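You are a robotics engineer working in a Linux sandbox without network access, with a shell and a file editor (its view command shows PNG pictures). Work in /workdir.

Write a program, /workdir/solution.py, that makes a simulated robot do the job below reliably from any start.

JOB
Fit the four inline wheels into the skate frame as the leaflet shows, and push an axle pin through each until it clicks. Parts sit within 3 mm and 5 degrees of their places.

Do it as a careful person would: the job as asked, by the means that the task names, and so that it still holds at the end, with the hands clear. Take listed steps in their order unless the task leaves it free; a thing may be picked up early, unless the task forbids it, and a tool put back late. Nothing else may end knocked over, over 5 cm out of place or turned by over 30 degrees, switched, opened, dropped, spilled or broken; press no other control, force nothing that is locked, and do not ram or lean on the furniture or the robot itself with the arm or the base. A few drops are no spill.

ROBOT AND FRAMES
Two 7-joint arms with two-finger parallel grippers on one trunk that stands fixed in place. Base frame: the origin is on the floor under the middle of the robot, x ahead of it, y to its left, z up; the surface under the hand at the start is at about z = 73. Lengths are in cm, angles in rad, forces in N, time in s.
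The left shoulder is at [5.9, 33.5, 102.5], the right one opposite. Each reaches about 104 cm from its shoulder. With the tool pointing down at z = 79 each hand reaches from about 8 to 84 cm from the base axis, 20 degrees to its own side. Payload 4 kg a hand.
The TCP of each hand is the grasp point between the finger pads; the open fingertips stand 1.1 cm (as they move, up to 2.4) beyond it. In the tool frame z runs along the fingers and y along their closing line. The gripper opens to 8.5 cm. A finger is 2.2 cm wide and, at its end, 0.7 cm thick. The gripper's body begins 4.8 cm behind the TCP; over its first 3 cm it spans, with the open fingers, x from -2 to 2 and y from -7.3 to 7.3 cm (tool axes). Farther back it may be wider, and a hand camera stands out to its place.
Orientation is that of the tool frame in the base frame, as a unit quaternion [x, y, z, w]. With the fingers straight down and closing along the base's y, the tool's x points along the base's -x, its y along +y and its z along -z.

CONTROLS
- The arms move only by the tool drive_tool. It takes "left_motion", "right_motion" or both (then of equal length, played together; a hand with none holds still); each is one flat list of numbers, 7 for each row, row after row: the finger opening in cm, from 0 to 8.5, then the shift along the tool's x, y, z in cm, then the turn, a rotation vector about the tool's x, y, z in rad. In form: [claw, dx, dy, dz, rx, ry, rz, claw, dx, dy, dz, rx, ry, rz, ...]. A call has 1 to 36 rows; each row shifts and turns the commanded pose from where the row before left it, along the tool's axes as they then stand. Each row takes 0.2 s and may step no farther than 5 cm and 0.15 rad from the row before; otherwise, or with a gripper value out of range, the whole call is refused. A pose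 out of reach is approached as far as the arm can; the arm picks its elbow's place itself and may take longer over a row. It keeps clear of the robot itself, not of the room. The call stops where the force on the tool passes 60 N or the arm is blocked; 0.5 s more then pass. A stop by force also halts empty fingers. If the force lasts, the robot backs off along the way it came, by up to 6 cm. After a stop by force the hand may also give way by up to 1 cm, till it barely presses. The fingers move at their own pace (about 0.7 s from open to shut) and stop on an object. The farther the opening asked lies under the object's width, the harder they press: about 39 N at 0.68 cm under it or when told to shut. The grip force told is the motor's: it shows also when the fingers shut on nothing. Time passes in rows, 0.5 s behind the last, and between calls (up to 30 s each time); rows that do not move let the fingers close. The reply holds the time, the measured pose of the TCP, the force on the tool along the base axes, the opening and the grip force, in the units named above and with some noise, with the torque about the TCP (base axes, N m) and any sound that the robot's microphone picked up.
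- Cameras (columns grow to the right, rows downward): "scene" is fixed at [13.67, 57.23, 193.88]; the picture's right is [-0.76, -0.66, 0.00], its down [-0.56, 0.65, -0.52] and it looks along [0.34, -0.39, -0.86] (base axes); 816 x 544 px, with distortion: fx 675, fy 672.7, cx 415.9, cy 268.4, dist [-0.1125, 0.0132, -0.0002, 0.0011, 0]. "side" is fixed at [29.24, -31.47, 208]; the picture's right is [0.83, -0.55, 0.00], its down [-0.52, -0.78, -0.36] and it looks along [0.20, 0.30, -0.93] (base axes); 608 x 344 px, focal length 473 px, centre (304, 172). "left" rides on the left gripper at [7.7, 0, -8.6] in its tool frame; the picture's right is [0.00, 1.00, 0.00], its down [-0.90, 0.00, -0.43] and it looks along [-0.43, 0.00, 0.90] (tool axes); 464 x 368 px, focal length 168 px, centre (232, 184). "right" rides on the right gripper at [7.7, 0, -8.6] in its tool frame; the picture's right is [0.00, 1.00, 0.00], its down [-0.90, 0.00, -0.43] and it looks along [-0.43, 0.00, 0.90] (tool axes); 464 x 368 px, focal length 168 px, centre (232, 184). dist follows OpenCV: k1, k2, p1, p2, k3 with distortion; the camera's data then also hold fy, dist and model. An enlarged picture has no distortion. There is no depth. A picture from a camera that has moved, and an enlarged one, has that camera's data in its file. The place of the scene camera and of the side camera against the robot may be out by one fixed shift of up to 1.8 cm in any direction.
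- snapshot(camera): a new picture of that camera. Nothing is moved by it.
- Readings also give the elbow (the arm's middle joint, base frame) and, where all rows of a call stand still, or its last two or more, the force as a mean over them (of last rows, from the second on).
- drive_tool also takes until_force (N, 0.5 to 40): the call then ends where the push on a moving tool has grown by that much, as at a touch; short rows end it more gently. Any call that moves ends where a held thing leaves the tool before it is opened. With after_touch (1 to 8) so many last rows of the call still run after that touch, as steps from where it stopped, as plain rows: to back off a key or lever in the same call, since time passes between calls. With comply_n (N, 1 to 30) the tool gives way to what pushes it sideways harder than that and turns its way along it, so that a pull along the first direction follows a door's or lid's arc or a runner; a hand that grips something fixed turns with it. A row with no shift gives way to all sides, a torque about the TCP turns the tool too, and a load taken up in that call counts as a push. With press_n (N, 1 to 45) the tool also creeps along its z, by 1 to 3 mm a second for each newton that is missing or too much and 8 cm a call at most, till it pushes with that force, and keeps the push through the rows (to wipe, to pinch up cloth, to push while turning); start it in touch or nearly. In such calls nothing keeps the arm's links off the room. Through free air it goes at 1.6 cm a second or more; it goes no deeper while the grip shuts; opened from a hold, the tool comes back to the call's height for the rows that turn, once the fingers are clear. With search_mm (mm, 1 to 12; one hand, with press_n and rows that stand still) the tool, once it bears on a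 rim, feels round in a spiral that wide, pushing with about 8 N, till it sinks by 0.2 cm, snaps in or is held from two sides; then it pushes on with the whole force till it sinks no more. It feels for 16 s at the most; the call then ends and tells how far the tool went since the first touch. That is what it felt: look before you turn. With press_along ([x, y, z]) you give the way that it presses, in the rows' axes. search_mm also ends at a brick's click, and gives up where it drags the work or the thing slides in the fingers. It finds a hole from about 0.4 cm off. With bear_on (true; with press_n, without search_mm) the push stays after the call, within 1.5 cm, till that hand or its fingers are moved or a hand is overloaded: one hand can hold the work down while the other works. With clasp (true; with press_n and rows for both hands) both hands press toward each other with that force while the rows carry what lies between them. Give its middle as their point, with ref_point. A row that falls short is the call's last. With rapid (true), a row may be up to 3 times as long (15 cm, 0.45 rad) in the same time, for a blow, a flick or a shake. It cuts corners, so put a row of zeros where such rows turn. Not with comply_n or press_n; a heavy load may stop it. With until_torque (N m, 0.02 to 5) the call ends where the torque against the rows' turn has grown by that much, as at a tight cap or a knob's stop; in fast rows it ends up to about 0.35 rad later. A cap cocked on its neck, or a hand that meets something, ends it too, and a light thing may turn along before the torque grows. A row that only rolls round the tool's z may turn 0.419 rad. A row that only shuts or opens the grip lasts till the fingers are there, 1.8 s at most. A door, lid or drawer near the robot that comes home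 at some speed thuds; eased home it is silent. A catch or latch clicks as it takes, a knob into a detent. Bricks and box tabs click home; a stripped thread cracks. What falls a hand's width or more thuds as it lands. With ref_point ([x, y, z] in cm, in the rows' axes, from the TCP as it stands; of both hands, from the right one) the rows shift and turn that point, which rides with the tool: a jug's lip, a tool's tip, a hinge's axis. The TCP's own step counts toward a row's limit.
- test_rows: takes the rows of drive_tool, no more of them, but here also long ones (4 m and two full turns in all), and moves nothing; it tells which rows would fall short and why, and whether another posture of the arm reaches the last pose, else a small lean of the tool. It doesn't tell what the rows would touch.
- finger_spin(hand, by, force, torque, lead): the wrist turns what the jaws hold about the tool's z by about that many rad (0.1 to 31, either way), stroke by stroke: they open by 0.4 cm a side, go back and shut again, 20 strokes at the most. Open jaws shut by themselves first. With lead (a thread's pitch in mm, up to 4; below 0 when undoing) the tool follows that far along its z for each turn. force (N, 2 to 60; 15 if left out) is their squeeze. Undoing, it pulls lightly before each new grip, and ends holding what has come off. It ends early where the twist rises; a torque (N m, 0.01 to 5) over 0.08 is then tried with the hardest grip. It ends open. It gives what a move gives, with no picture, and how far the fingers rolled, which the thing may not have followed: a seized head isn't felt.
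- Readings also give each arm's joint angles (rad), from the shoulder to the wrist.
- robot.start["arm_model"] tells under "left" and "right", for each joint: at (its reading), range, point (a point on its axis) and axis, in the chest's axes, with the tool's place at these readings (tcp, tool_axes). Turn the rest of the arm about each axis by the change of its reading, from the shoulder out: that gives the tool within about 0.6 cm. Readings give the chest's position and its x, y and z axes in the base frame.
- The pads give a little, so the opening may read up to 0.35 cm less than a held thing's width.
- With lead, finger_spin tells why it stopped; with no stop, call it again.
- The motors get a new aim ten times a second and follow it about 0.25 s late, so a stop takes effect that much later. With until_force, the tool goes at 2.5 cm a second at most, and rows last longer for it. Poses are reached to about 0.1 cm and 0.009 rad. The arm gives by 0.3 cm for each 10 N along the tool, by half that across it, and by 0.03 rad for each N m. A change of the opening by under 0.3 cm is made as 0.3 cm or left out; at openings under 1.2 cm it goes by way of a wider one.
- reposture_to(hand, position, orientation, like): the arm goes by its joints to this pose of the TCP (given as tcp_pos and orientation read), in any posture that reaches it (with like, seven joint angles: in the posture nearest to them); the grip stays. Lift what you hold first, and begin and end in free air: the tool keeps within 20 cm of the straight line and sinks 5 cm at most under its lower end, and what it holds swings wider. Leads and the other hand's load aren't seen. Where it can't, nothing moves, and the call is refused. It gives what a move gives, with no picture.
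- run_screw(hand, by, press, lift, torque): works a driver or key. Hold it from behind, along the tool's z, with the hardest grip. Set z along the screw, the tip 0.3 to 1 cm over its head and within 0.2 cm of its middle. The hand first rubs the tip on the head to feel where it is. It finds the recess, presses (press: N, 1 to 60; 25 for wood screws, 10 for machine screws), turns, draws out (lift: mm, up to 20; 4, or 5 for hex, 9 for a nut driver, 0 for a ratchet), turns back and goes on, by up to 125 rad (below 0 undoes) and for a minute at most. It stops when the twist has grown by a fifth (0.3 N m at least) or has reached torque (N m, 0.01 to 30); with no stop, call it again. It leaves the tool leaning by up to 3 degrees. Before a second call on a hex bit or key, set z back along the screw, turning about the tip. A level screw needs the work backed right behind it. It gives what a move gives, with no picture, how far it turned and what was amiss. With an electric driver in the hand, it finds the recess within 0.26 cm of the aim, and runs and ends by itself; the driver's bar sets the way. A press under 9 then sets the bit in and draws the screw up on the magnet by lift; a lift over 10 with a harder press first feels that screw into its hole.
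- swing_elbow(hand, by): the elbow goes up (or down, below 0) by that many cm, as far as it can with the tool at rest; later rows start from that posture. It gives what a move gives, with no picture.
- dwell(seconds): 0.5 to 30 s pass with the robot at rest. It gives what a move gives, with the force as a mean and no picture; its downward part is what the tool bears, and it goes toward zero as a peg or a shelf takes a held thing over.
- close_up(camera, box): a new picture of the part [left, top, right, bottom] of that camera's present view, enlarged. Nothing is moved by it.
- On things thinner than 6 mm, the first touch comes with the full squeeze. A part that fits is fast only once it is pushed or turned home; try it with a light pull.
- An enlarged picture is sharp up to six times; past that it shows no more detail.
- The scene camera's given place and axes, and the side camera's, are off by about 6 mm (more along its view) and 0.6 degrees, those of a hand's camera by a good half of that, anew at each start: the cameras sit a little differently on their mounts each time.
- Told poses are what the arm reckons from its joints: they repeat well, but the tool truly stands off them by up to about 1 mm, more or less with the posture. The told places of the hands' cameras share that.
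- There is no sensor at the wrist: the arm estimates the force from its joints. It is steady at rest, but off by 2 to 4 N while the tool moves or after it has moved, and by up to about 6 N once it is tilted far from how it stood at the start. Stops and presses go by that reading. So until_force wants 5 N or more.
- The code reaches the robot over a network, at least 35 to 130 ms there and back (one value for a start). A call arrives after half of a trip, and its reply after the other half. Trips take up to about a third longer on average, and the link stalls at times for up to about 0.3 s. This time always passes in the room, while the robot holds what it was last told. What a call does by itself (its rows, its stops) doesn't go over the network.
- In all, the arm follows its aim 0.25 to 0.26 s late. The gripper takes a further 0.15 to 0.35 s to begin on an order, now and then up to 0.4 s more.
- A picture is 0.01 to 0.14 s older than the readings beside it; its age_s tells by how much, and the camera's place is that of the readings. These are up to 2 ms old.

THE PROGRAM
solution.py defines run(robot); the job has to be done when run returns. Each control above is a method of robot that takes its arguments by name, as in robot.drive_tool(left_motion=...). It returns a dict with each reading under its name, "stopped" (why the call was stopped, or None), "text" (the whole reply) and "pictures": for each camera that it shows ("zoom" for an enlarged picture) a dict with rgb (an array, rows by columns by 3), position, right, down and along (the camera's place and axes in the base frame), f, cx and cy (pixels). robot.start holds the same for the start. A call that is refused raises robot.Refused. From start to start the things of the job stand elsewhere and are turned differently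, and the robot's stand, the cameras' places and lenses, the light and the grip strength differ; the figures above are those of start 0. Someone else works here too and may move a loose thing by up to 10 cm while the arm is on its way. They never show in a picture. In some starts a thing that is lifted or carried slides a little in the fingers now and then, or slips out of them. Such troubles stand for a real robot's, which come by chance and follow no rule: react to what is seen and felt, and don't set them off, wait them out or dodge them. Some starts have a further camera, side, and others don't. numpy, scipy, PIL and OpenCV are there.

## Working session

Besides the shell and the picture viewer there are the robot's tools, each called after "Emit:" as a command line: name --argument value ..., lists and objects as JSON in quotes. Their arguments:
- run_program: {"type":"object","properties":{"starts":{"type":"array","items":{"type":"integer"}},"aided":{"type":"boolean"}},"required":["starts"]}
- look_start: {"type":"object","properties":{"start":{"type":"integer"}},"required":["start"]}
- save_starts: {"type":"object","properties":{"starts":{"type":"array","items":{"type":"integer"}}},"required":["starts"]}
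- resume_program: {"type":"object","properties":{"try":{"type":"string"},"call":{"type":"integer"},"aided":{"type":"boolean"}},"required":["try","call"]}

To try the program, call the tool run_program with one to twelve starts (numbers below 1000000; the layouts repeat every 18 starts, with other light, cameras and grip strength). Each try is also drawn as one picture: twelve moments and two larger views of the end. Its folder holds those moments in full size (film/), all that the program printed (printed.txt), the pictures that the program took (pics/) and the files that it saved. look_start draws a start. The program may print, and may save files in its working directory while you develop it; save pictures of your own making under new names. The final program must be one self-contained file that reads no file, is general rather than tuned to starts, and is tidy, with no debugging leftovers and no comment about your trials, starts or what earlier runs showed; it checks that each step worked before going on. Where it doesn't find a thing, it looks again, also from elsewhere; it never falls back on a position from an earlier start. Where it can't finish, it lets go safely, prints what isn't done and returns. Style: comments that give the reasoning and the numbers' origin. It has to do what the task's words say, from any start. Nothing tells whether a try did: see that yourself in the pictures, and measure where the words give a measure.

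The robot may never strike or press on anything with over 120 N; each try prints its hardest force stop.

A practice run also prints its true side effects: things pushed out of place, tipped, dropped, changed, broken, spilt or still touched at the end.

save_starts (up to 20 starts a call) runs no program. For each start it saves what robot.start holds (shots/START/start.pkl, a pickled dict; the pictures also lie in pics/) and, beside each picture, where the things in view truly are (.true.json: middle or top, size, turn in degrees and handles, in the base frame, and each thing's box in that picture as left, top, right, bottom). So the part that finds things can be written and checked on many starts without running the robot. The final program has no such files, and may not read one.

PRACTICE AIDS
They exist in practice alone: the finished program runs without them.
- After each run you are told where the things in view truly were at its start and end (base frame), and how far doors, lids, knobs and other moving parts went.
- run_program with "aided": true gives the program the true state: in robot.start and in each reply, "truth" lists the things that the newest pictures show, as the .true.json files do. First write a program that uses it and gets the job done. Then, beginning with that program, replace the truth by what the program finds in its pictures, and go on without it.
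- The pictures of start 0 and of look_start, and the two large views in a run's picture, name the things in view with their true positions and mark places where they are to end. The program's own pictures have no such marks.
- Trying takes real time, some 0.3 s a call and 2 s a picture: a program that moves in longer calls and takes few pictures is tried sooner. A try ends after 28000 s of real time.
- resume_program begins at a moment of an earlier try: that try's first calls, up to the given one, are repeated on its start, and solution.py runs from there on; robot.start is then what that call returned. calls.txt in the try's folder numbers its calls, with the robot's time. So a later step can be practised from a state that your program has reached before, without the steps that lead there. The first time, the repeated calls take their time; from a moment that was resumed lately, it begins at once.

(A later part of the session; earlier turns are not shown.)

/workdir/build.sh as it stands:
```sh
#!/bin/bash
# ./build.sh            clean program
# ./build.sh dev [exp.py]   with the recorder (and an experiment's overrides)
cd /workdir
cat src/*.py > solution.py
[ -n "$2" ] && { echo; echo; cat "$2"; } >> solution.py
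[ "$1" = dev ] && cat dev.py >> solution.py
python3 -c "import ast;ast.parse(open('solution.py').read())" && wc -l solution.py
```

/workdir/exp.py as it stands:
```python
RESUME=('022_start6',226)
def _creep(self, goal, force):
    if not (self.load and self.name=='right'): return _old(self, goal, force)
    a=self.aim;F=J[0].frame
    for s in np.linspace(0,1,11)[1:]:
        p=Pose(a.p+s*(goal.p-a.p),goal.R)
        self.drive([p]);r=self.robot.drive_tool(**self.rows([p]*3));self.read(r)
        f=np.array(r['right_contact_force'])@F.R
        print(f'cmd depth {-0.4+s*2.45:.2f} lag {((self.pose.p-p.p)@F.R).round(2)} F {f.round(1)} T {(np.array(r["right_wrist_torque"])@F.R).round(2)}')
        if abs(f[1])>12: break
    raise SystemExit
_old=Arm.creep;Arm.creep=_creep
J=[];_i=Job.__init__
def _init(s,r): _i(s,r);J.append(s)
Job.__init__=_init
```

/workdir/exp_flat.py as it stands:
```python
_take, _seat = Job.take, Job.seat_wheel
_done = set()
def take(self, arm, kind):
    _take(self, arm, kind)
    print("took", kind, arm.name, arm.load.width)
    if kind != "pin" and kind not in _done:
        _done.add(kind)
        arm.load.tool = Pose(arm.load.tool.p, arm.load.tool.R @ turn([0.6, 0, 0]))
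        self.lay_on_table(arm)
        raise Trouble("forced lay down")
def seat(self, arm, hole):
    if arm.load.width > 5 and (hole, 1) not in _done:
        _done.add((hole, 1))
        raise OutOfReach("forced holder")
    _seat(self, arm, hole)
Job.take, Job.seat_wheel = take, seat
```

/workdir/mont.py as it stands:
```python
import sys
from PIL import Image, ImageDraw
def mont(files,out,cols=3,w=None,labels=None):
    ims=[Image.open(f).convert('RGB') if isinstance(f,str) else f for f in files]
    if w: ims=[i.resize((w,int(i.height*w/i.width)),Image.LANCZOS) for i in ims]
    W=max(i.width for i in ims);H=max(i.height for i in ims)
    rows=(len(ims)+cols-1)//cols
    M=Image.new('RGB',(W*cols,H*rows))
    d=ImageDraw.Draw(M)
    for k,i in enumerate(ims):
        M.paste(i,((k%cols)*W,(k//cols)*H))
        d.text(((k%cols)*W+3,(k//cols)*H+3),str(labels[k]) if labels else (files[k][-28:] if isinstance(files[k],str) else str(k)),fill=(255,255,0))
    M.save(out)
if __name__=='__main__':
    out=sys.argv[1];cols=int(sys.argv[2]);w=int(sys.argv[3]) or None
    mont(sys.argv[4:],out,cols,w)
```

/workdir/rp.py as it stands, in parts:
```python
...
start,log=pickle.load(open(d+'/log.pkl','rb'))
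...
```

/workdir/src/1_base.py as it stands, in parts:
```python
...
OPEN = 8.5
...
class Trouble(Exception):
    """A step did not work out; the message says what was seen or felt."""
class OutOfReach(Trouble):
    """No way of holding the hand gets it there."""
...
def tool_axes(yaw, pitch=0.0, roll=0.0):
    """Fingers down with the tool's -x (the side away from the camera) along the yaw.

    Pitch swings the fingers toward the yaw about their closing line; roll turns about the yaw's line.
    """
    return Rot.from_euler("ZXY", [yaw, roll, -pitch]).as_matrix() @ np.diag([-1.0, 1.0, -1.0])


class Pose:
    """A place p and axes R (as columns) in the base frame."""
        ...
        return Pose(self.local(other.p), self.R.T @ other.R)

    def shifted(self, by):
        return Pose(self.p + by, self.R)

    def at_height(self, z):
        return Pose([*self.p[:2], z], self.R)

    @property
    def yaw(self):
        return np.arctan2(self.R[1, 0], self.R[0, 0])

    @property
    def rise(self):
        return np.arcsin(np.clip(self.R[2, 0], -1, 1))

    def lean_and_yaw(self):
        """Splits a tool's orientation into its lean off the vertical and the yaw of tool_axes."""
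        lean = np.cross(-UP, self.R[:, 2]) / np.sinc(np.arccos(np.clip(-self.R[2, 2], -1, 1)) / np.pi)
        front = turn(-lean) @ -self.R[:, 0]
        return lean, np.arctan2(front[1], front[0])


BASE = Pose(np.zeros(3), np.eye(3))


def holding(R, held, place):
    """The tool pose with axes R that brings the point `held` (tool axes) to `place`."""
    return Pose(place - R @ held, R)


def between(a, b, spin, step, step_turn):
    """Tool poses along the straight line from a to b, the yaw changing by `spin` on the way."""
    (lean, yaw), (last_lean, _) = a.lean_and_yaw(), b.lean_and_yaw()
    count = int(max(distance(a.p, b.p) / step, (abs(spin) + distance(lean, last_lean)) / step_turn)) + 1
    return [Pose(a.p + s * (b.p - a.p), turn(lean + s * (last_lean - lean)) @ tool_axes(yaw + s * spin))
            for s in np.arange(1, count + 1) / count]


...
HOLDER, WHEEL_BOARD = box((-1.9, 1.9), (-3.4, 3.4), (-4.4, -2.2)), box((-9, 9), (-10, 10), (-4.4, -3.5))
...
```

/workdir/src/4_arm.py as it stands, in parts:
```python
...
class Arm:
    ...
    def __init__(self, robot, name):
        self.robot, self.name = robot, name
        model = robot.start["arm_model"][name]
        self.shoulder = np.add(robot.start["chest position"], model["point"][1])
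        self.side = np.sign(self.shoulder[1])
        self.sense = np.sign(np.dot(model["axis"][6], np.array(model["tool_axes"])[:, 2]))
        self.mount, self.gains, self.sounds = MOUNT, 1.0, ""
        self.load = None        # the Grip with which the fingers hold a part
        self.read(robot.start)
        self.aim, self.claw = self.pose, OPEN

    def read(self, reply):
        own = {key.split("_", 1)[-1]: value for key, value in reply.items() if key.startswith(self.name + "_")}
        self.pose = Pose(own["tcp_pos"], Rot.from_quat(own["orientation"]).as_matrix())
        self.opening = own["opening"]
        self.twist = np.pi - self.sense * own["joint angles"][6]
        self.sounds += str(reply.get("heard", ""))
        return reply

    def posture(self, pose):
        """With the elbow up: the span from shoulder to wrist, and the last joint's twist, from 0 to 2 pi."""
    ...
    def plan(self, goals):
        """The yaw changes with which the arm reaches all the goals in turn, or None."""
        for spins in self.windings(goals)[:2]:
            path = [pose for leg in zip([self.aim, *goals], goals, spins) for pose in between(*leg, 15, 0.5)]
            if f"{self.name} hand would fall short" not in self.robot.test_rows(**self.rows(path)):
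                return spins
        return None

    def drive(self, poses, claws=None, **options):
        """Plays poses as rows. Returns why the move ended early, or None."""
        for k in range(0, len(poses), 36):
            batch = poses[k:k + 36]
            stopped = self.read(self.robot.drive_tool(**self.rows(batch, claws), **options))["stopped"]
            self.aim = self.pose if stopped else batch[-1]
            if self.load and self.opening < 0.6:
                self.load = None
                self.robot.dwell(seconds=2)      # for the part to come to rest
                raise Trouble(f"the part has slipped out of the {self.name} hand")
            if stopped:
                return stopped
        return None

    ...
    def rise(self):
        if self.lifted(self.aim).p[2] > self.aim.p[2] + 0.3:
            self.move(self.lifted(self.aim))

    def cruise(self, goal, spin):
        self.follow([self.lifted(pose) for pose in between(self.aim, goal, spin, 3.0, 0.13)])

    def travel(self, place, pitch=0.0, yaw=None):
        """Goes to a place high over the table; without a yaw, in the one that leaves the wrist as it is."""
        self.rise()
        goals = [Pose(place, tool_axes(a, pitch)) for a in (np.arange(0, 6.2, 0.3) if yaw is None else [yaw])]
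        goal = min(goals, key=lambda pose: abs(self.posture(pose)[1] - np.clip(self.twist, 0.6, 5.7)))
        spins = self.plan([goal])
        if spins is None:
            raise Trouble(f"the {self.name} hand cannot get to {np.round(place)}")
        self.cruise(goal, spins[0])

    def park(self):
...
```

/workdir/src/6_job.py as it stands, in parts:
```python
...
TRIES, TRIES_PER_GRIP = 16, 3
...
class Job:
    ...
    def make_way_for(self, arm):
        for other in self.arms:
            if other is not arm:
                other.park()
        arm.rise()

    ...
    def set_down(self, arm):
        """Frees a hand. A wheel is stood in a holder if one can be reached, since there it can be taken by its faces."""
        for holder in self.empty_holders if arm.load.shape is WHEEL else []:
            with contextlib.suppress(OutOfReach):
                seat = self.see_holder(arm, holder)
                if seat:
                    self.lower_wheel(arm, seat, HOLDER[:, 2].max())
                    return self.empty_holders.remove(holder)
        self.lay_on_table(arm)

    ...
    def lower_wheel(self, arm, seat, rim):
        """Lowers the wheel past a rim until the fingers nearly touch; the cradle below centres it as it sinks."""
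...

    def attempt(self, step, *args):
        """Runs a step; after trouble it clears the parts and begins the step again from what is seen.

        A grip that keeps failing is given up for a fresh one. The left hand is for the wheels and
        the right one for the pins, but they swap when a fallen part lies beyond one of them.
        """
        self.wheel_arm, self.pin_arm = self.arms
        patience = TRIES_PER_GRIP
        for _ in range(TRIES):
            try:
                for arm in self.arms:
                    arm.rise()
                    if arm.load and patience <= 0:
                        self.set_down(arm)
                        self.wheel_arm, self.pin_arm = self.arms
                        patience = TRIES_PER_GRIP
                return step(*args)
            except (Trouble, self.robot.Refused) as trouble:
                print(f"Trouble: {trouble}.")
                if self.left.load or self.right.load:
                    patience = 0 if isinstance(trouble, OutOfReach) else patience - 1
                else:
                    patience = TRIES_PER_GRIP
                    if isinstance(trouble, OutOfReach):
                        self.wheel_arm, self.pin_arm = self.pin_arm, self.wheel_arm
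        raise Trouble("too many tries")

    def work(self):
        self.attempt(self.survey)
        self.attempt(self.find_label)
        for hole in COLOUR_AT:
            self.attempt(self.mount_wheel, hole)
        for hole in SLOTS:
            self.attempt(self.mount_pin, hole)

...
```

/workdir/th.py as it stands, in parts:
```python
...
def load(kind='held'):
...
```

```bash
cd /workdir && python3 - <<'EOF'
def sub(path, old, new):
    s=open(path).read(); assert s.count(old)==1, (path, old[:60], s.count(old)); open(path,'w').write(s.replace(old,new))
A,J='src/4_arm.py','src/6_job.py'
sub(A,'''        self.twist = np.pi - self.sense * own["joint angles"][6]
''','''        self.joints = own["joint angles"]
        self.twist = np.pi - self.sense * self.joints[6]
''')
sub(A,'''        self.aim, self.claw = self.pose, OPEN
''','''        self.aim, self.claw = self.pose, OPEN
        self.first_pose, self.first_joints = self.pose, self.joints
''')
sub(A,'''            if self.load and self.opening < 0.6:
''','''            if self.load and (self.opening < 0.6 or "left the tool" in str(stopped)):
''')
sub(A,'''    def travel(self, place, pitch=0.0, yaw=None):
        """Goes to a place high over the table; without a yaw, in the one that leaves the wrist as it is."""
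        self.rise()
        goals = [Pose(place, tool_axes(a, pitch)) for a in (np.arange(0, 6.2, 0.3) if yaw is None else [yaw])]
        goal = min(goals, key=lambda pose: abs(self.posture(pose)[1] - np.clip(self.twist, 0.6, 5.7)))
        spins = self.plan([goal])
        if spins is None:
            raise Trouble(f"the {self.name} hand cannot get to {np.round(place)}")
        self.cruise(goal, spins[0])
''','''    @property
    def flipped(self):
        """A far lean can leave the wrist bent the other way, where `posture` does not hold."""
        return self.joints[5] * self.first_joints[5] < 0

    def reposture(self):
        """Returns to the posture in which the arm began. The hand swings about, so it first goes there, high up."""
        self.drive(between(self.aim, Pose(self.first_pose.p, self.aim.R), 0, 3.0, 0.13))
        self.read(self.robot.reposture_to(hand=self.name, position=self.first_pose.p.tolist(), like=self.first_joints,
                                          orientation=Rot.from_matrix(self.first_pose.R).as_quat().tolist()))
        self.aim = self.pose

    def travel(self, place, pitch=0.0, yaw=None):
        """Goes to a place high over the table; without a yaw, in the one that leaves the wrist as it is."""
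        self.rise()
        goals = [Pose(place, tool_axes(a, pitch)) for a in (np.arange(0, 6.2, 0.3) if yaw is None else [yaw])]
        for _ in range(2):
            goal = min(goals, key=lambda pose: abs(self.posture(pose)[1] - np.clip(self.twist, 0.6, 5.7)))
            spins = self.plan([goal])
            if spins:
                return self.cruise(goal, spins[0])
            self.reposture()
        raise OutOfReach(f"the {self.name} hand cannot get to {np.round(place)}")
''')
sub(J,'''                    self.lower_wheel(arm, seat, HOLDER[:, 2].max())
''','''                    self.lower_wheel(arm, seat, HOLDER[:, 2].max())
                    self.wheel_arm, self.pin_arm = self.arms
''')
s=open(J).read()
a=s.index('    def attempt(self, step, *args):'); b=s.index('    def work(self):')
s=s[:a]+'''    def attempt(self, step, *args):
        """Runs a step; after trouble it clears the parts and begins the step again from what is seen.

        A grip that keeps failing is given up for a fresh one. The left hand is for the wheels and
        the right one for the pins, but they swap when a fallen part takes one beyond its reach.
        """
        self.wheel_arm, self.pin_arm = self.arms
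        patience = TRIES_PER_GRIP
        for _ in range(TRIES):
            try:
                for arm in self.arms:
                    arm.rise()
                    if arm.flipped:
                        self.make_way_for(arm)
                        arm.reposture()
                    if arm.load and patience <= 0:
                        self.set_down(arm)
                        patience = TRIES_PER_GRIP
                return step(*args)
            except (Trouble, self.robot.Refused) as trouble:
                print(f"Trouble: {trouble}.")
                patience -= 1
                if isinstance(trouble, OutOfReach):
                    self.wheel_arm, self.pin_arm, patience = self.pin_arm, self.wheel_arm, 0
                if not any(arm.load for arm in self.arms):
                    patience = TRIES_PER_GRIP
        raise Trouble("too many tries")

'''+s[b:]
open(J,'w').write(s)
EOF
python3 rp.py runs/028_start7 2>&1 | grep -B10 -A6 "not where it was" | cut -c1-170;  python3 rp.py runs/028_start14 2>&1 | grep -B12 -A6 "not where it was" | cut -c1-170; python3 rp.py runs/028_start14 2>&1 | grep -m1 -A32 "forced holder" | cut -c1-170; python3 - <<'EOF'
import pickle
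for n in range(18):
    s=pickle.load(open(f'/workdir/shots/{n}/start.pkl','rb'))
    if n%3==0: print(n,s['left_tcp_pos'],s['right_tcp_pos'],s['left_joint angles'][4:],s['right_joint angles'][4:])
EOF
```

```text
  #155 style [[64.0, -6.0, 73.0], 0.0] span 58.4 twist 4.89
  #157 t216.8 left [63.56, -6.13, 75.03] F[1.8, 1.1, -1.2] o6.95 g38.6 rows7 6  
== mount_wheel (-11.25,) #159 t220.8
  #160 fit_frame [61.29  8.74 80.6 ] 158.9 sup 1.00 moved [-0.07 -0.02 -0.04] | err [ 0.02 -0.03] -0.1 label ok
  #163 style [2.8, 0] span 70.7 twist 3.53
  #166 style [4.8, 0.25] span 67.0 twist 5.28
  #167 locate_wheel orange [63.99 -5.99 74.23] [75.3 89.9] sup 1.00 | err [-0.01  0.01  0.03] 80.3 tilt 180
  #169 style (7.0, 8.5, 2.57, array([ 12., -43.,   0.])) span 58.8 twist 4.91
  #171 fit_wheel orange [63.97 -6.03 74.29] [51.7 89.7] sup 0.99 | err [-0.03 -0.03  0.09] 56.7 tilt 180
  #173 fit_wheel orange [62.65 -6.85 74.29] [61.3 89.4] sup 0.06 | err [ 2.85 -4.65  0.09] 66.3 tilt 180
Trouble: the orange wheel is not where it was seen.
== mount_wheel (-11.25,) #174 t241.1
  #175 fit_frame [61.26  8.74 80.61] 158.9 sup 1.00 moved [0.03 0.01 0.01] | err [ 0.05 -0.02] -0.1 label ok
  #178 style [4.4, 0] span 67.9 twist 5.05
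  #181 style [2.4, 0] span 65.4 twist 3.22
  #182 locate_wheel orange [59.73 -2.2  74.37] [-145.4   86.4] sup 1.00 | err [-0.07  0.    0.17] 39.6 tilt 180
  #184 style (7.0, 8.5, 2.68, array([  4., -45.,   0.])) span 49.7 twist 5.03
  #170 t240.6 left [62.59, 3.35, 74.85] F[0.2, 1.6, -0.3] o8.51 g0.0 rows14 8  
  #172 t244.0 left [62.5, 3.35, 82.45] F[-0.1, 1.7, 0.7] o3.2 g2.0 rows9  stopped in row 5 (left hand): the held thing left the tool; the commanded pose is now the measur
Trouble: the left hand did not arrive: stopped in row 5 (left hand): the held thing left the tool; the commanded pose is now the measured one.
Trouble: the part has slipped out of the left hand.
== mount_wheel (-3.75,) #174 t245.6
  #175 fit_frame [49.95  9.63 80.6 ] 71.4 sup 1.00 moved [-0.07 -0.   -0.07] | err [-0.08  0.03] 0.4 label ok
  #181 style [0.0, 0] span 66.8 twist 0.63
  #184 style [2.0, 0] span 63.6 twist 2.44
  #185 locate_wheel teal [62.31  3.4  74.28] [-20.3  89.7] sup 0.95 | err [0.01 0.   0.08] 13.7 tilt 180
  #187 style (7.0, 8.5, 2.57, array([-44.,  -8.,   0.])) span 53.4 twist 1.52
  #189 fit_wheel teal [62.29  3.36 74.25] [19.1 89.7] sup 0.99 | err [-0.01 -0.04  0.05] 53.1 tilt 180
  #191 fit_wheel teal [62.29  3.36 74.25] [19.1 89.7] sup 0.00 | err [2.19 8.76 0.05] 52.1 tilt 180
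Trouble: the teal wheel is not where it was seen.
== mount_wheel (-3.75,) #192 t271.4
  #193 fit_frame [49.97  9.63 80.59] 71.2 sup 1.00 moved [ 0.01 -0.01 -0.02] | err [-0.08  0.01] 0.2 label ok
  #196 style [0.8, 0] span 68.9 twist 1.47
  #199 style [2.8, 0] span 66.8 twist 3.35
  #200 locate_wheel teal [60.1  -5.41 74.26] [52.8 85.2] sup 1.00 | err [ 0.   -0.01  0.06] 85.8 tilt 180
  #202 style (7.0, 8.5, 2.41, array([ 28., -36.,   0.])) span 64.2 twist 4.72
Trouble: forced holder.
  #64 style [4.4] span 44.6 twist 4.17
  #66 test left hand would fall short: row 11, 12, 13 (row 11: joint 4 at its end (1 is at the shoulder); short by 0.4 cm and 0.279 rad; no clear posture reaches the last
  #67 test left hand would fall short: row 11, 12, 13 (row 11: joint 4 at its end (1 is at the shoulder); short by 0.4 cm and 0.209 rad; no clear posture reaches the last
  #69 style [[68.0, 2.0, 73.0], 5.6] span 57.8 twist 4.30
  #71 t92.7 left [67.68, 1.96, 75.04] F[0.7, -0.3, 1.1] o6.94 g38.8 rows7 6  
== mount_wheel (-11.25,) #73 t96.4
  #74 fit_frame [50.15  9.56 80.6 ] 72.2 sup 0.00 moved [-0.07 -0.17 -0.03] | err [-0.09 -0.19] 1.2 label ok
  #81 style [2.0, 0] span 68.7 twist 2.40
  #84 style [4.0, 0] span 69.7 twist 4.34
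  #85 locate_wheel orange [67.98  2.13 74.25] [-11.6  85.7] sup 1.00 | err [-0.02 -0.07  0.05] 39.4 tilt 180
  #87 style (7.0, 8.5, 2.42, array([  3., -45.,   0.])) span 51.7 twist 3.98
  #89 fit_wheel orange [67.95  2.09 74.28] [-169.    89.9] sup 1.00 | err [-0.05 -0.11  0.08] 62.0 tilt 180
  #92 fit_wheel orange [67.96  2.09 74.25] [126.3  89.8] sup 1.00 | err [-0.04 -0.11  0.05] -2.7 tilt 180
  #94 t127.8 left [67.57, 2.1, 74.96] F[1.5, -0.6, -1.2] o8.51 g0.1 rows14 8  
took orange left 7.0
  #98 style [0, 0.0] span 56.0 twist 4.70
  #99 fit_frame [49.99  9.64 80.55] 71.2 sup 1.00 moved [ 0.03  0.09 -0.06] | err [-0.06 -0.01] 0.2 label ok
  #100 fit_wheel orange [-0.41 -0.    0.9 ] [  1.7 -41.4] sup 0.89 | err [-0.04 -0.04 -0.08] 41.5 tilt 131
  #103 style [0, 1.88] span 35.4 twist 1.89
  #105 t151.6 left [45.57, -0.66, 83.68] F[1.5, -0.5, -1.0] o6.94 g38.8 rows9 14  
  #109 style [3.14, 0.0] span 55.9 twist 1.99
  #110 fit_frame [50.02  9.71 80.56] 71.3 sup 1.00 moved [ 0.07 -0.    0.  ] | err [ 0.02 -0.02] 0.3 label ok
  #111 fit_wheel orange [0.03 0.1  0.09] [-0.2 -0. ] sup 1.00 | err [-0.04 -0.03  0.05] 0.2 tilt 90
== mount_wheel (11.25,) #111 t159.3
  #113 style (2.4, np.float64(5.1), 0.0, array([ 0., -0.,  0.])) span 54.1 twist 1.42
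  #115 fit_wheel orange [56.82 43.71 77.35] [-175.     0.4] sup 0.96 | err [ 0.02  0.01 -0.05] 0.0 tilt 90
  #118 fit_wheel orange [56.81 43.72 77.34] [-174.8    0. ] sup 0.81 | err [ 0.01  0.02 -0.06] 0.2 tilt 90
  #120 t173.0 left [56.82, 43.7, 79.66] F[0.1, 2.0, 0.7] o5.06 g0.0 rows14 8  
took orange left 2.4
  #124 style [3.14, 0.0] span 52.9 twist 1.56
  #125 fit_frame [50.02  9.67 80.54] 71.3 sup 1.00 moved [-0.04 -0.02 -0.01] | err [-0.02 -0.03] 0.3 label ok
  #126 fit_wheel orange [0.01 0.02 2.27] [89.7 -1.3] sup 0.83 | err [-0.04 -0.   -0.02] -0.1 tilt 89
0 [48.94, 23.56, 102.86] [50.51, -19.99, 99.45] [0.173, 1.312, 2.765] [0.433, 1.304, 2.48]
3 [48.59, 24.43, 107.1] [43.66, -14.45, 107.39] [0.302, 1.461, 2.665] [0.215, 1.44, 2.48]
6 [50.54, 19.91, 100.4] [54.94, -30.32, 99.54] [0.283, 1.286, 2.608] [0.599, 1.403, 2.604]
9 [50.87, 35.85, 100.73] [51.89, -16.07, 99.45] [0.553, 1.379, 2.709] [0.363, 1.311, 2.491]
12 [45.22, 8.35, 107.45] [52.86, -36.96, 100.32] [0.145, 1.471, 2.457] [-0.461, 1.356, -2.634]
15 [47.64, 26.22, 102.63] [44.87, -10.22, 106.42] [0.466, 1.372, 2.534] [0.166, 1.429, 2.464]
```

```bash
cd /workdir && ./build.sh dev exp_flat.py
```

```text
1620 solution.py
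```

Emit:
run_program --starts '[7,2,6,11]' --aided true

```text
start 7: the program ran to its end; ended at 632 s after 482 calls; force stops 0; side effects: none; picture: runs/029_start7/film.png
truly, at the start (base frame, cm): skate frame middle [61.3, 8.7, 77.4], turned -21.0 degrees; orange inline wheel middle [60.2, 40.4, 77.4], turned -89.0 degrees; teal inline wheel middle [50.6, 40.3, 77.4], turned -89.0 degrees; teal inline wheel middle [60.4, 30.0, 77.4], turned -89.0 degrees; orange inline wheel middle [50.8, 29.9, 77.4], turned -89.0 degrees; axle pin middle [53.0, -17.4, 75.3], turned -58.0 degrees; axle pin middle [55.5, -21.5, 75.3], turned -58.0 degrees; axle pin middle [58.1, -25.6, 75.3], turned -58.0 degrees; axle pin middle [60.6, -29.6, 75.3], turned -58.0 degrees; axle pin board middle [55.8, -24.1, 74.2], turned -58.0 degrees; skate wheel board middle [55.5, 35.1, 74.1], turned -89.0 degrees
truly, at the end (base frame, cm): skate frame middle [61.3, 8.7, 77.4], turned -21.0 degrees; orange inline wheel middle [60.2, 40.4, 77.4], turned -89.0 degrees; teal inline wheel middle [50.6, 40.3, 77.4], turned -89.0 degrees; teal inline wheel middle [60.3, 30.0, 77.4], turned -89.0 degrees; orange inline wheel middle [48.0, 2.3, 74.2], turned -116.0 degrees; axle pin middle [53.0, -17.4, 75.3], turned -58.0 degrees; axle pin middle [55.5, -21.5, 75.3], turned -58.0 degrees; axle pin middle [58.1, -25.6, 75.3], turned -58.0 degrees; axle pin middle [60.6, -29.6, 75.3], turned -58.0 degrees; skate wheel board middle [55.5, 35.1, 74.1], turned -89.0 degrees; axle pin board middle [55.8, -24.1, 74.2], turned -58.0 degrees
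took orange left 2.4
Trouble: forced lay down.
took orange left 7.0
Trouble: forced holder.
took orange right 7.0
Trouble: the frame is not where it was seen.
Trouble: the frame is not where it was seen.
Trouble: the frame is not where it was seen.
took orange right 7.0
Trouble: the frame is not where it was seen.
Trouble: the frame is not where it was seen.
Trouble: the part has slipped out of the right hand.
took orange right 7.0
Trouble: the frame is not where it was seen.
Trouble: the frame is not where it was seen.
Trouble: the frame is not where it was seen.
took orange right 7.0
Trouble: the frame is not where it was seen.
Trouble: the frame is not where it was seen.
Trouble: the frame is not where it was seen.
took orange right 7.0
Trouble: the frame is not where it was seen.
Trouble: the frame is not where it was seen.
Not done: 4 wheels are not in the frame and 4 pins have not clicked home.
calls 482 pictures 179

start 2: the program ran to its end; ended at 591 s after 405 calls; force stops 0; side effects: none; picture: runs/029_start2/film.png
truly, at the start (base frame, cm): skate frame middle [59.0, 3.7, 77.4], turned 78.0 degrees; orange inline wheel middle [71.6, 38.3, 77.4], turned -86.0 degrees; teal inline wheel middle [62.0, 37.6, 77.4], turned -86.0 degrees; teal inline wheel middle [72.3, 27.9, 77.4], turned -86.0 degrees; orange inline wheel middle [62.8, 27.2, 77.4], turned -86.0 degrees; axle pin middle [63.9, -18.3, 75.3], turned -86.0 degrees; axle pin middle [64.3, -23.1, 75.3], turned -86.0 degrees; axle pin middle [64.6, -27.8, 75.3], turned -86.0 degrees; axle pin middle [64.9, -32.6, 75.3], turned -86.0 degrees; skate wheel board middle [67.2, 32.7, 74.1], turned -86.0 degrees; axle pin board middle [63.3, -25.5, 74.2], turned -86.0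 degrees
truly, at the end (base frame, cm): skate frame middle [59.0, 3.7, 77.4], turned 78.0 degrees; orange inline wheel middle [56.7, -7.3, 80.6], turned -102.0 degrees; teal inline wheel middle [59.7, 7.4, 80.6], turned 78.0 degrees; teal inline wheel middle [58.2, 0.0, 80.6], turned -102.0 degrees; orange inline wheel middle [61.3, 14.7, 80.6], turned 78.0 degrees; axle pin middle [60.2, 7.3, 80.6], turned 78.0 degrees; axle pin middle [58.7, -0.1, 80.7], turned 78.0 degrees; axle pin middle [57.2, -7.4, 80.7], turned 78.0 degrees; axle pin middle [61.7, 14.6, 80.6], turned 78.0 degrees
took orange left 2.4
Trouble: forced lay down.
took orange left 7.0
Trouble: forced holder.
took orange left 2.4
took orange left 2.4
took teal left 2.4
Trouble: forced lay down.
took teal left 7.0
Trouble: forced holder.
took teal left 2.4
Trouble: it found no way there; nothing moved.
took teal left 2.4
took pin right 1.6
took pin right 1.6
took pin right 1.6
took pin right 1.6
All four wheels are in the frame and all four pins have clicked home.
calls 405 pictures 108

start 6: the program ran to its end; ended at 761 s after 489 calls; force stops 0; side effects: sk wheel3 on the floor; picture: runs/029_start6/film.png
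truly, at the start (base frame, cm): skate frame middle [66.1, -5.8, 77.4], turned -14.0 degrees; orange inline wheel middle [66.5, 27.8, 77.4], turned -88.0 degrees; teal inline wheel middle [56.9, 27.5, 77.4], turned -88.0 degrees; teal inline wheel middle [66.9, 17.4, 77.4], turned -88.0 degrees; orange inline wheel middle [57.3, 17.1, 77.4], turned -88.0 degrees; axle pin middle [68.4, -24.4, 75.3], turned -73.0 degrees; axle pin middle [69.8, -28.9, 75.3], turned -73.0 degrees; axle pin middle [71.2, -33.5, 75.3], turned -73.0 degrees; axle pin middle [72.6, -38.1, 75.3], turned -73.0 degrees; skate wheel board middle [61.9, 22.5, 74.1], turned -88.0 degrees; axle pin board middle [69.4, -31.6, 74.2], turned -73.0 degrees
truly, at the end (base frame, cm): skate frame middle [63.0, -4.2, 77.4], turned -14.0 degrees; orange inline wheel middle [74.0, -6.9, 80.6], turned -13.0 degrees; teal inline wheel middle [56.9, 27.5, 77.4], turned -88.0 degrees; teal inline wheel middle [66.9, 17.4, 77.4], turned -88.0 degrees; orange inline wheel middle [26.2, 66.1, 1.2], turned 141.0 degrees; axle pin middle [68.4, -24.4, 75.3], turned -73.0 degrees; axle pin middle [69.8, -28.9, 75.3], turned -73.0 degrees; axle pin middle [71.2, -33.5, 75.3], turned -73.0 degrees; axle pin middle [72.6, -38.1, 75.3], turned -73.0 degrees
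took orange left 2.4
Trouble: forced lay down.
Trouble: the part has slipped out of the left hand.
took orange left 2.4
Trouble: the left hand finds no loose orange wheel.
Trouble: the right hand finds no loose orange wheel.
Trouble: the left hand finds no loose orange wheel.
Trouble: the right hand finds no loose orange wheel.
Trouble: the left hand finds no loose orange wheel.
Trouble: the right hand finds no loose orange wheel.
Trouble: the left hand finds no loose orange wheel.
Trouble: the left hand did not arrive: it fell short.
Trouble: the right hand finds no loose orange wheel.
Trouble: the left hand finds no loose orange wheel.
Trouble: the right hand did not arrive: it fell short.
Trouble: the right hand finds no loose orange wheel.
Trouble: the left hand finds no loose orange wheel.
Trouble: the right hand finds no loose orange wheel.
Trouble: the left hand finds no loose orange wheel.
Trouble: the right hand finds no loose orange wheel.
Not done: 3 wheels are not in the frame and 4 pins have not clicked home.
calls 489 pictures 171

start 11: the program ran to its end; ended at 973 s after 652 calls; force stops 0; side effects: none; picture: runs/029_start11/film.png
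truly, at the start (base frame, cm): skate frame middle [71.5, 2.0, 77.4], turned -14.0 degrees; orange inline wheel middle [70.5, 27.2, 77.4], turned -115.0 degrees; teal inline wheel middle [61.8, 31.2, 77.4], turned -115.0 degrees; teal inline wheel middle [66.1, 17.7, 77.4], turned -115.0 degrees; orange inline wheel middle [57.4, 21.8, 77.4], turned -115.0 degrees; axle pin middle [60.2, -25.5, 75.3], turned -102.0 degrees; axle pin middle [59.2, -30.2, 75.3], turned -102.0 degrees; axle pin middle [58.1, -34.9, 75.3], turned -102.0 degrees; axle pin middle [57.1, -39.6, 75.3], turned -102.0 degrees; axle pin board middle [57.5, -32.3, 74.2], turned -102.0 degrees; skate wheel board middle [63.9, 24.5, 74.1], turned -115.0 degrees
truly, at the end (base frame, cm): skate frame middle [65.4, 2.2, 77.4], turned -14.0 degrees; orange inline wheel middle [76.4, -0.5, 80.6], turned 166.0 degrees; teal inline wheel middle [69.1, 1.2, 80.6], turned 166.0 degrees; teal inline wheel middle [61.8, 3.1, 80.6], turned 166.0 degrees; orange inline wheel middle [54.5, 4.9, 80.6], turned 166.0 degrees; axle pin middle [54.4, 4.4, 80.7], turned -14.0 degrees; axle pin middle [61.7, 2.6, 80.6], turned -14.0 degrees; axle pin middle [69.0, 0.8, 80.6], turned -14.0 degrees; axle pin middle [76.2, -1.1, 80.6], turned -14.0 degrees; axle pin board middle [57.5, -32.3, 74.2], turned -102.0 degrees
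took orange left 2.4
Trouble: forced lay down.
took orange left 7.0
Trouble: forced holder.
took orange right 7.0
Trouble: the frame is not where it was seen.
Trouble: the frame is not where it was seen.
Trouble: the part has slipped out of the right hand.
took orange right 7.0
Trouble: the frame is not where it was seen.
Trouble: the frame is not where it was seen.
Trouble: the frame is not where it was seen.
took orange right 7.0
Trouble: the frame is not where it was seen.
Trouble: the part has slipped out of the right hand.
took orange right 7.0
Trouble: the part has slipped out of the right hand.
took orange right 7.0
took orange left 2.4
took teal left 2.4
Trouble: forced lay down.
took teal left 7.0
Trouble: forced holder.
took teal left 2.4
took teal left 2.4
took pin right 1.6
took pin right 1.6
took pin right 1.6
took pin right 1.6
All four wheels are in the frame and all four pins have clicked home.
calls 652 pictures 198
```

```bash
cd /workdir; UPTO=140 python3 rp.py runs/029_start7 -p 2>&1 | awk '/took orange right/{f=1} f' | head -16 | cut -c1-170; ls v/rp | sort -n | tail -22 | tr '\n' ' '; echo; UPTO=110 python3 rp.py runs/029_start6 2>&1 | awk '/took orange/{f=1} f' | head -30 | cut -c1-170; python3 - <<'EOF'
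import pickle
s,log=pickle.load(open('/workdir/runs/029_start2/log.pkl','rb'))
for i,(n,k,r) in enumerate(log,1):
    if n=='reposture_to':
        p=log[i-2][2]; print(i,k,'\n  before',p['left_tcp_pos'],p['left_orientation'],p['left_joint angles'],p['left_opening'],p['right_tcp_pos'],'\n  ',r if isinstance(r,str) else (r['left_joint angles'],r['t']-p['t']))
EOF
```

```text
took orange right 7.0
  #96 style [0, 0.49] span 69.0 twist 4.99
  #97 fit_frame [61.27  8.72 80.66] 158.9 sup 0.40 moved [-0.    0.04  0.06] | err [ 0.04 -0.01] -0.1 label ok
  #103 style [0, 0.49] span 69.1 twist 4.99
  #104 fit_frame [61.37  8.73 80.65] 158.9 sup 0.40 moved [-0.04  0.08  0.04] | err [-0.05 -0.05] -0.1 label ok
  #110 style [0, 0.49] span 69.0 twist 4.98
  #111 fit_frame [61.41  8.72 80.66] 158.8 sup 0.40 moved [-0.16  0.08  0.04] | err [-0.1  -0.06] -0.2 label ok
Trouble: the frame is not where it was seen.
== mount_wheel (-11.25,) #115 t146.8
  #117 style [0, 0.49] span 69.1 twist 4.99
  #118 fit_frame [61.37  8.7  80.66] 158.9 sup 0.40 moved [-0.04  0.07  0.05] | err [-0.07 -0.03] -0.1 label ok
  #124 style [0, 0.42] span 70.2 twist 5.06
  #125 fit_frame [61.31  8.75 80.64] 158.9 sup 0.40 moved [-0.12  0.04  0.03] | err [ 0.01 -0.05] -0.1 label ok
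  #131 style [0, 0.42] span 70.2 twist 5.06
  #132 fit_frame [61.08  8.83 80.63] 159.0 sup 0.40 moved [0.21 0.01 0.03] | err [ 0.25 -0.04] -0.0 label ok
Trouble: the frame is not where it was seen.
86.png 89.png 97.png 98.png 101.png 104.png 105.png 108.png 111.png 112.png 115.png 118.png 119.png 122.png 125.png 126.png 129.png 132.png 133.png 136.png 139.png 140.png 
took orange left 2.4
  #54 style [[56.0, 42.0, 73.0], 0.8] span 67.8 twist 5.02
  #56 t78.0 left [56.97, 42.92, 78.02] F[2.6, -2.6, 0.0] o2.41 g37.8 rows7 6  
Trouble: forced lay down.
== mount_wheel (-11.25,) #58 t81.7
  #59 fit_frame [63.21 -3.96 80.61] 167.3 sup 0.62 moved [-0.07 -0.32  0.01] | err [-0.15 -0.28] 1.3 label ok
  #67 style [0.8, 0] span 56.6 twist 0.84
  #70 style [2.8, 0] span 53.4 twist 2.56
  #71 locate_wheel orange [57.57 43.46 74.24] [-27.8  89.3] sup 1.00 | err [-0.03 -0.04  0.04] -74.8 tilt 0
  #73 style (7.0, 8.5, 2.55, array([-38., -24.,   0.])) span 49.7 twist 1.20
  #75 fit_wheel orange [57.59 43.5  74.24] [13.8 90. ] sup 1.00 | err [-0.01  0.    0.04] -33.2 tilt 0
  #77 fit_wheel orange [57.59 43.49 74.19] [110.5  89.9] sup 1.00 | err [-0.01 -0.01 -0.01] 63.5 tilt 0
  #79 t114.3 left [57.48, 43.75, 74.98] F[1.9, -2.3, 1.5] o8.52 g0.1 rows14 8  
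  #81 t118.8 left [57.39, 43.78, 87.99] F[0.5, -3.4, 1.4] o0.33 g1.6 rows9  stopped in row 8 (left hand): the held thing left the tool; the commanded pose is now the meas
Trouble: the part has slipped out of the left hand.
== mount_wheel (-11.25,) #82 t118.8
  #83 fit_frame [63.07 -4.1  80.7 ] 166.6 sup 0.75 moved [-0.04 -0.2   0.09] | err [-0.04 -0.11] 0.6 label ok
  #103 style (2.4, np.float64(5.1), 0.0, array([ 0., -0.,  0.])) span 62.8 twist 1.82
  #105 fit_wheel orange [66.5  27.76 77.39] [-177.8    0.9] sup 0.91 | err [-0.   -0.04 -0.01] 0.2 tilt 90
  #108 fit_wheel orange [66.5  27.77 77.38] [-178.1   -0.4] sup 0.95 | err [-0.   -0.03 -0.02] -0.1 tilt 90
  #110 t170.0 left [66.41, 27.74, 79.67] F[1.4, 0.3, 0.6] o5.16 g0.1 rows14 8  
log ended
227 {'hand': 'left', 'position': [49.18, 23.18, 105.69], 'like': [-0.119, 0.367, -0.499, 1.419, 0.175, 1.4, 2.759], 'orientation': [0.0, 1.0, 0.0, 0.0]} 
  before [49.17, 23.15, 105.74] [-0.631, 0.776, -0.001, -0.001] [1.023, 0.59, 1.398, 1.459, 2.56, -1.569, -1.023] 5.04 [35.03, -50.01, 102.02] 
   REFUSED it found no way there; nothing moved
229 {'hand': 'left', 'position': [49.18, 23.18, 105.69], 'like': [-0.119, 0.367, -0.499, 1.419, 0.175, 1.4, 2.759], 'orientation': [0.0, 1.0, 0.0, 0.0]} 
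  before [49.17, 23.15, 105.75] [-0.631, 0.776, 0.001, 0.0] [1.023, 0.592, 1.398, 1.457, 2.562, -1.571, -1.025] 5.04 [35.03, -50.01, 102.02] 
   ([-0.115, 0.372, -0.497, 1.41, 0.176, 1.41, 2.758], 13.0)
```

```bash
cd /workdir && python3 mont.py v/a.png 2 700 v/rp/97.png v/rp/118.png >/dev/null; UPTO=104 python3 rp.py runs/029_start6 -p >/dev/null 2>&1; ls v/rp | sort -n | tail -12 | tr '\n' ' '; python3 mont.py v/b.png 3 520 v/rp/59.png v/rp/77.png v/rp/83.png >/dev/null; python3 mont.py v/c.png 1 1400 v/a.png v/b.png
```

```text
18.png 24.png 30.png 39.png 45.png 47.png 59.png 64.png 71.png 75.png 77.png 83.png 
```

View /workdir/v/c.png

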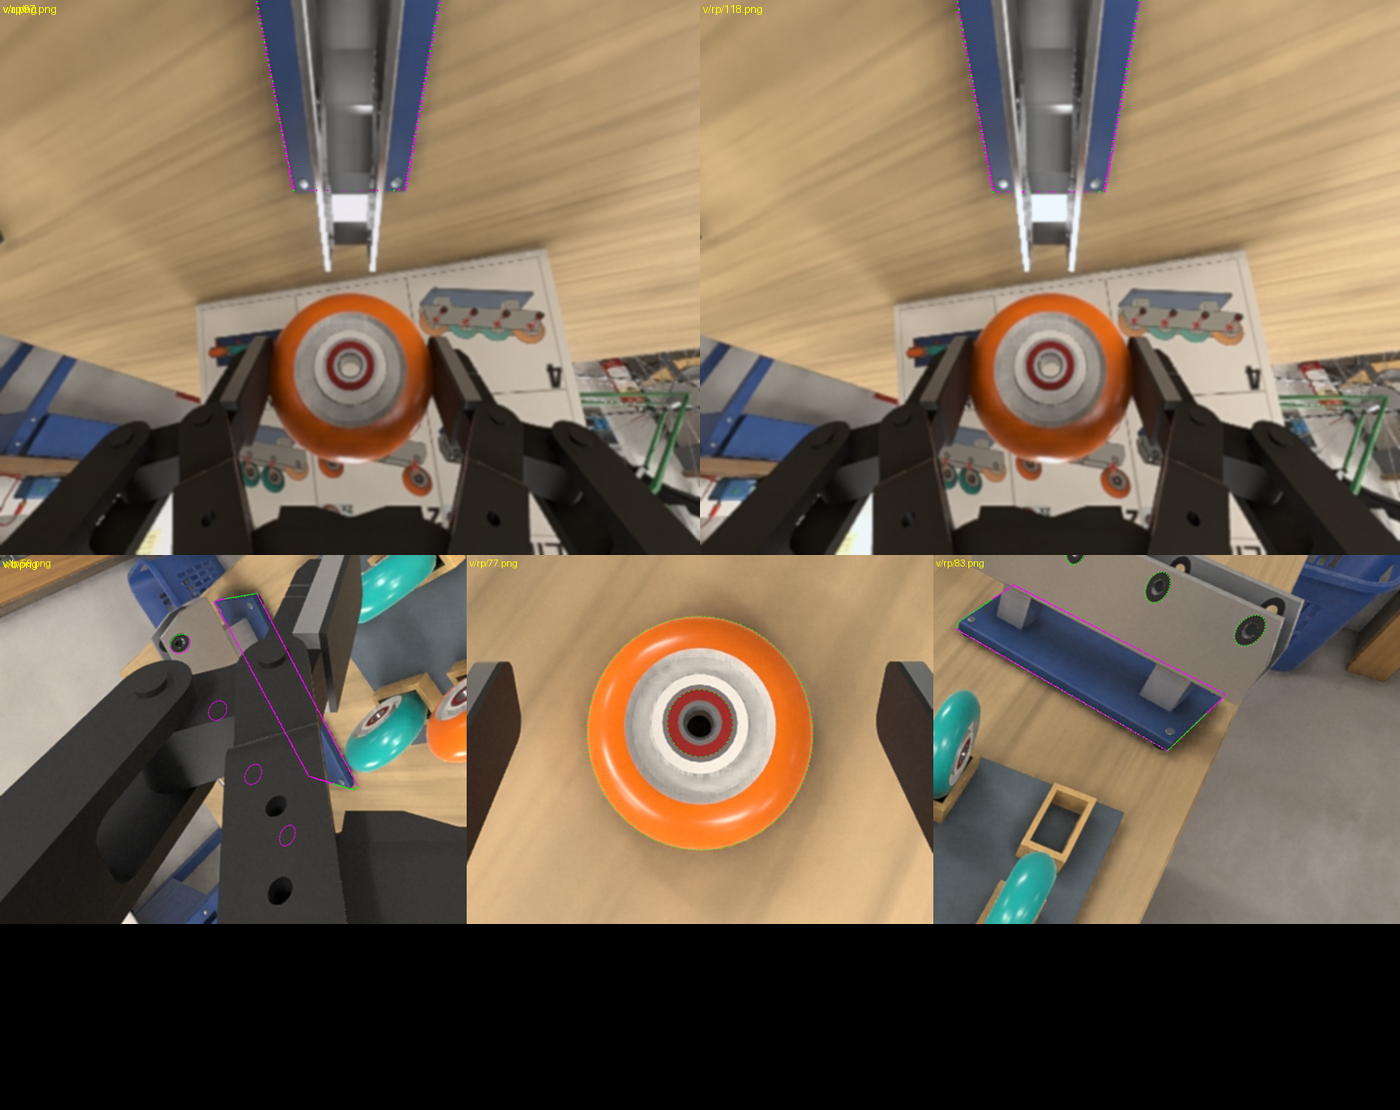

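```bash
cd /workdir && cat collect.py dl.py tf.py | head -90; ls data
```

```text
"""replays runs and pickles every view given to a finder, with the truth: python3 collect.py runs/...  -> data/<run>.pkl"""
import sys,pickle,os,subprocess
d=sys.argv[1]
src=open(d+'/solution.py').read().split('# DEV')[0]
exec(src)
start,log=pickle.load(open(d+'/log.pkl','rb'))
class End(BaseException): pass
class Player:
    class Refused(Exception): pass
    def __init__(s): s.start=start;s.k=0;s.truth=[]
    def __getattr__(s,name):
        def call(**kw):
            if s.k>=len(log): raise End()
            n,k,r=log[s.k];s.k+=1
            if n!=name: raise End()
            if isinstance(r,str): raise s.Refused(r)
            if n in('snapshot','close_up'): s.truth=r.get('truth') or [];s.pic=list(r['pictures'].values())[0];s.kind=n
            return r
        return call
P=Player();out=[];J=[]
_look=Arm.look
def look(self,points=None):
    v=_look(self,points);f=sys._getframe(1)
    j=J[0];fr=j.frame
    out.append(dict(k=P.k,who=f.f_code.co_name,who2=f.f_back.f_code.co_name,who3=f.f_back.f_back.f_code.co_name,kind=P.kind,pic=P.pic,pose=(v.pose.p,v.pose.R),gains=self.gains,blinds=v.blinds,truth=P.truth,hand=self.name,tool=(self.pose.p,self.pose.R),opening=self.opening,
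        leaflet=j.leaflet and (j.leaflet.p,j.leaflet.R),frame=fr and (fr.p,fr.R),pins_in=list(j.pins_in),wheels_in=list(j.wheels_in)))
    return v
Arm.look=look
_init=Job.__init__
def init(self,r): _init(self,r);J.append(self)
Job.__init__=init
import io,contextlib
with contextlib.redirect_stdout(io.StringIO()):
    try: run(P)
    except End: pass
lf=next((o['leaflet'] for o in out if o['leaflet']),None)
for o in out: o['leaflet']=lf
os.makedirs('data',exist_ok=True)
pickle.dump(out,open('data/'+os.path.basename(d)+'.pkl','wb'));print(d,len(out))
import glob,pickle,sys
from PIL import Image,ImageDraw
from mont import mont
exec(''.join(open(f).read() for f in sorted(glob.glob('src/*.py'))))
np.set_printoptions(suppress=True,linewidth=200,precision=2)
def load(pat='*'):
    for f in sorted(glob.glob(f'data/{pat}.pkl')):
        for o in pickle.load(open(f,'rb')):
            o['run']=f[5:-4];yield o
def mkview(o): return View(o['pic'],Pose(*o['pose']),o['gains'],o['blinds'])
def overlay(v,solids,fn,z=2,crop=None):
    I=Image.fromarray(np.uint8(v.rgb.clip(0,255)));I=I.resize((I.width*z,I.height*z),Image.BICUBIC);D=ImageDraw.Draw(I)
    for pts in solids:
        uv=v.project(pts);pick,_=outline(uv,120)
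        for u,w in v.project(pick(pts))*z: D.ellipse([u-.7,w-.7,u+.7,w+.7],fill=(0,255,0))
    if crop: I=I.crop([c*z for c in crop])
    I.save(fn)
def tframe(o):
    t=[t for t in o['truth'] if 'frame' in t['name']]
    return Pose([*t[0]['centre'][:2],HOLE_Z],part_axes(np.radians(t[0]['yaw'])+np.pi)) if t else None
exec(open('dl.py').read())
from multiprocessing import Pool
def job(o):
    v=mkview(o);t=tframe(o);L=Pose(*o['leaflet']);rng=np.random.default_rng(o['k']);res={}
    holes=[h for h in SLOTS if h not in o['pins_in']]
    def err(f): return t.local(f.p)[:2],np.degrees(wrap(2*(f.yaw-t.yaw))/2)
    f,s=fit_frame(v,Pose(t.p+[*rng.normal(0,.15,2),0],part_axes(t.yaw+rng.normal(0,.005))),.6,holes);res['true']=(s,*err(f),DBG)
    res['false']=[]
    for d in([1.5,0],[-1.5,0],[4,0],[-4,0],[7.5,0],[-7.5,0],[0,1.5],[0,-3],[0,7],[0,-7],[0,5.5],[0,-5.5]):
        f,s=fit_frame(v,Pose(t.world([*d,0]),t.R),.6,holes)
        if np.abs(err(f)[0]).max()>.6: res['false'].append((s,d,DBG))
    if o['kind']=='snapshot':
        f=find_frame(v,L);res['find']=f and err(f)
    return o['run'],o['k'],o['who'],o['who2'],res
if __name__=='__main__':
    O=[];seen=set()
    for o in load(sys.argv[1] if len(sys.argv)>1 else '*'):
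        key=(o['run'].split('_')[1],tuple(np.round(o['tool'][0]/2)),o['kind'],len(o['wheels_in']))
        if o['who'] in('see_frame','overviews','survey') and tframe(o) and key not in seen and not(o['run']=='020_start7' and o['hand']=='right'): O.append(o);seen.add(key)
    R=Pool(2).map(job,O);print(len(R))
    for run,k,w,w2,r in R:
        s,e,a,dbg=r['true'];tag=f'{run} #{k} {w}/{w2}'
        if w=='see_frame' and(s<.7 or dbg[1]>.04 or dbg[2]>.3 or abs(e[0])>.25 or abs(e[1])>.17 or abs(a)>.8): print('WEAK',tag,round(s,2),e,round(a,1),dbg[0].tolist(),round(dbg[1],2),round(dbg[2],2))
        for s,d,dbg in r['false']:
            if s>.6: print('FALSE',tag,round(s,2),d,dbg[0].tolist(),round(dbg[1],2),round(dbg[2],2))
        if 'find' in r and(r['find'] is None or np.abs(r['find'][0]).max()>.5): print('FIND',tag,r['find'],round(r['true'][0],2))
017_start1.pkl
017_start9.pkl
018_start1.pkl
018_start2.pkl
018_start4.pkl
020_start0.pkl
020_start1.pkl
020_start3.pkl
020_start5.pkl
020_start6.pkl
020_start7.pkl
021_start0.pkl
021_start3.pkl
021_start4.pkl
021_start6.pkl
021_start7.pkl
021_start9.pkl
held_022_start0.pkl
held_022_start3.pkl
held_022_start6.pkl
held_022_start9.pkl
held_024_start10.pkl
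held_024_start11.pkl
held_024_start2.pkl
held_024_start5.pkl
held_024_start6.pkl
held_024_start8.pkl
held_025_start12.pkl
held_025_start13.pkl
held_025_start14.pkl
held_025_start15.pkl
held_025_start16.pkl
held_025_start17.pkl
loose_022_start0.pkl
loose_022_start3.pkl
loose_022_start6.pkl
loose_022_start9.pkl
loose_024_start10.pkl
loose_024_start11.pkl
loose_024_start2.pkl
loose_024_start5.pkl
loose_024_start6.pkl
loose_024_start8.pkl
loose_025_start12.pkl
loose_025_start13.pkl
loose_025_start14.pkl
loose_025_start15.pkl
loose_025_start16.pkl
loose_025_start17.pkl
```

```bash
cd /workdir && for d in runs/024_* runs/025_* runs/027_* runs/028_* runs/029_*; do echo $d; done | timeout 570 xargs -P2 -n1 python3 collect.py | wc -l; du -sh data
```

```text
24
1.8G	data
```

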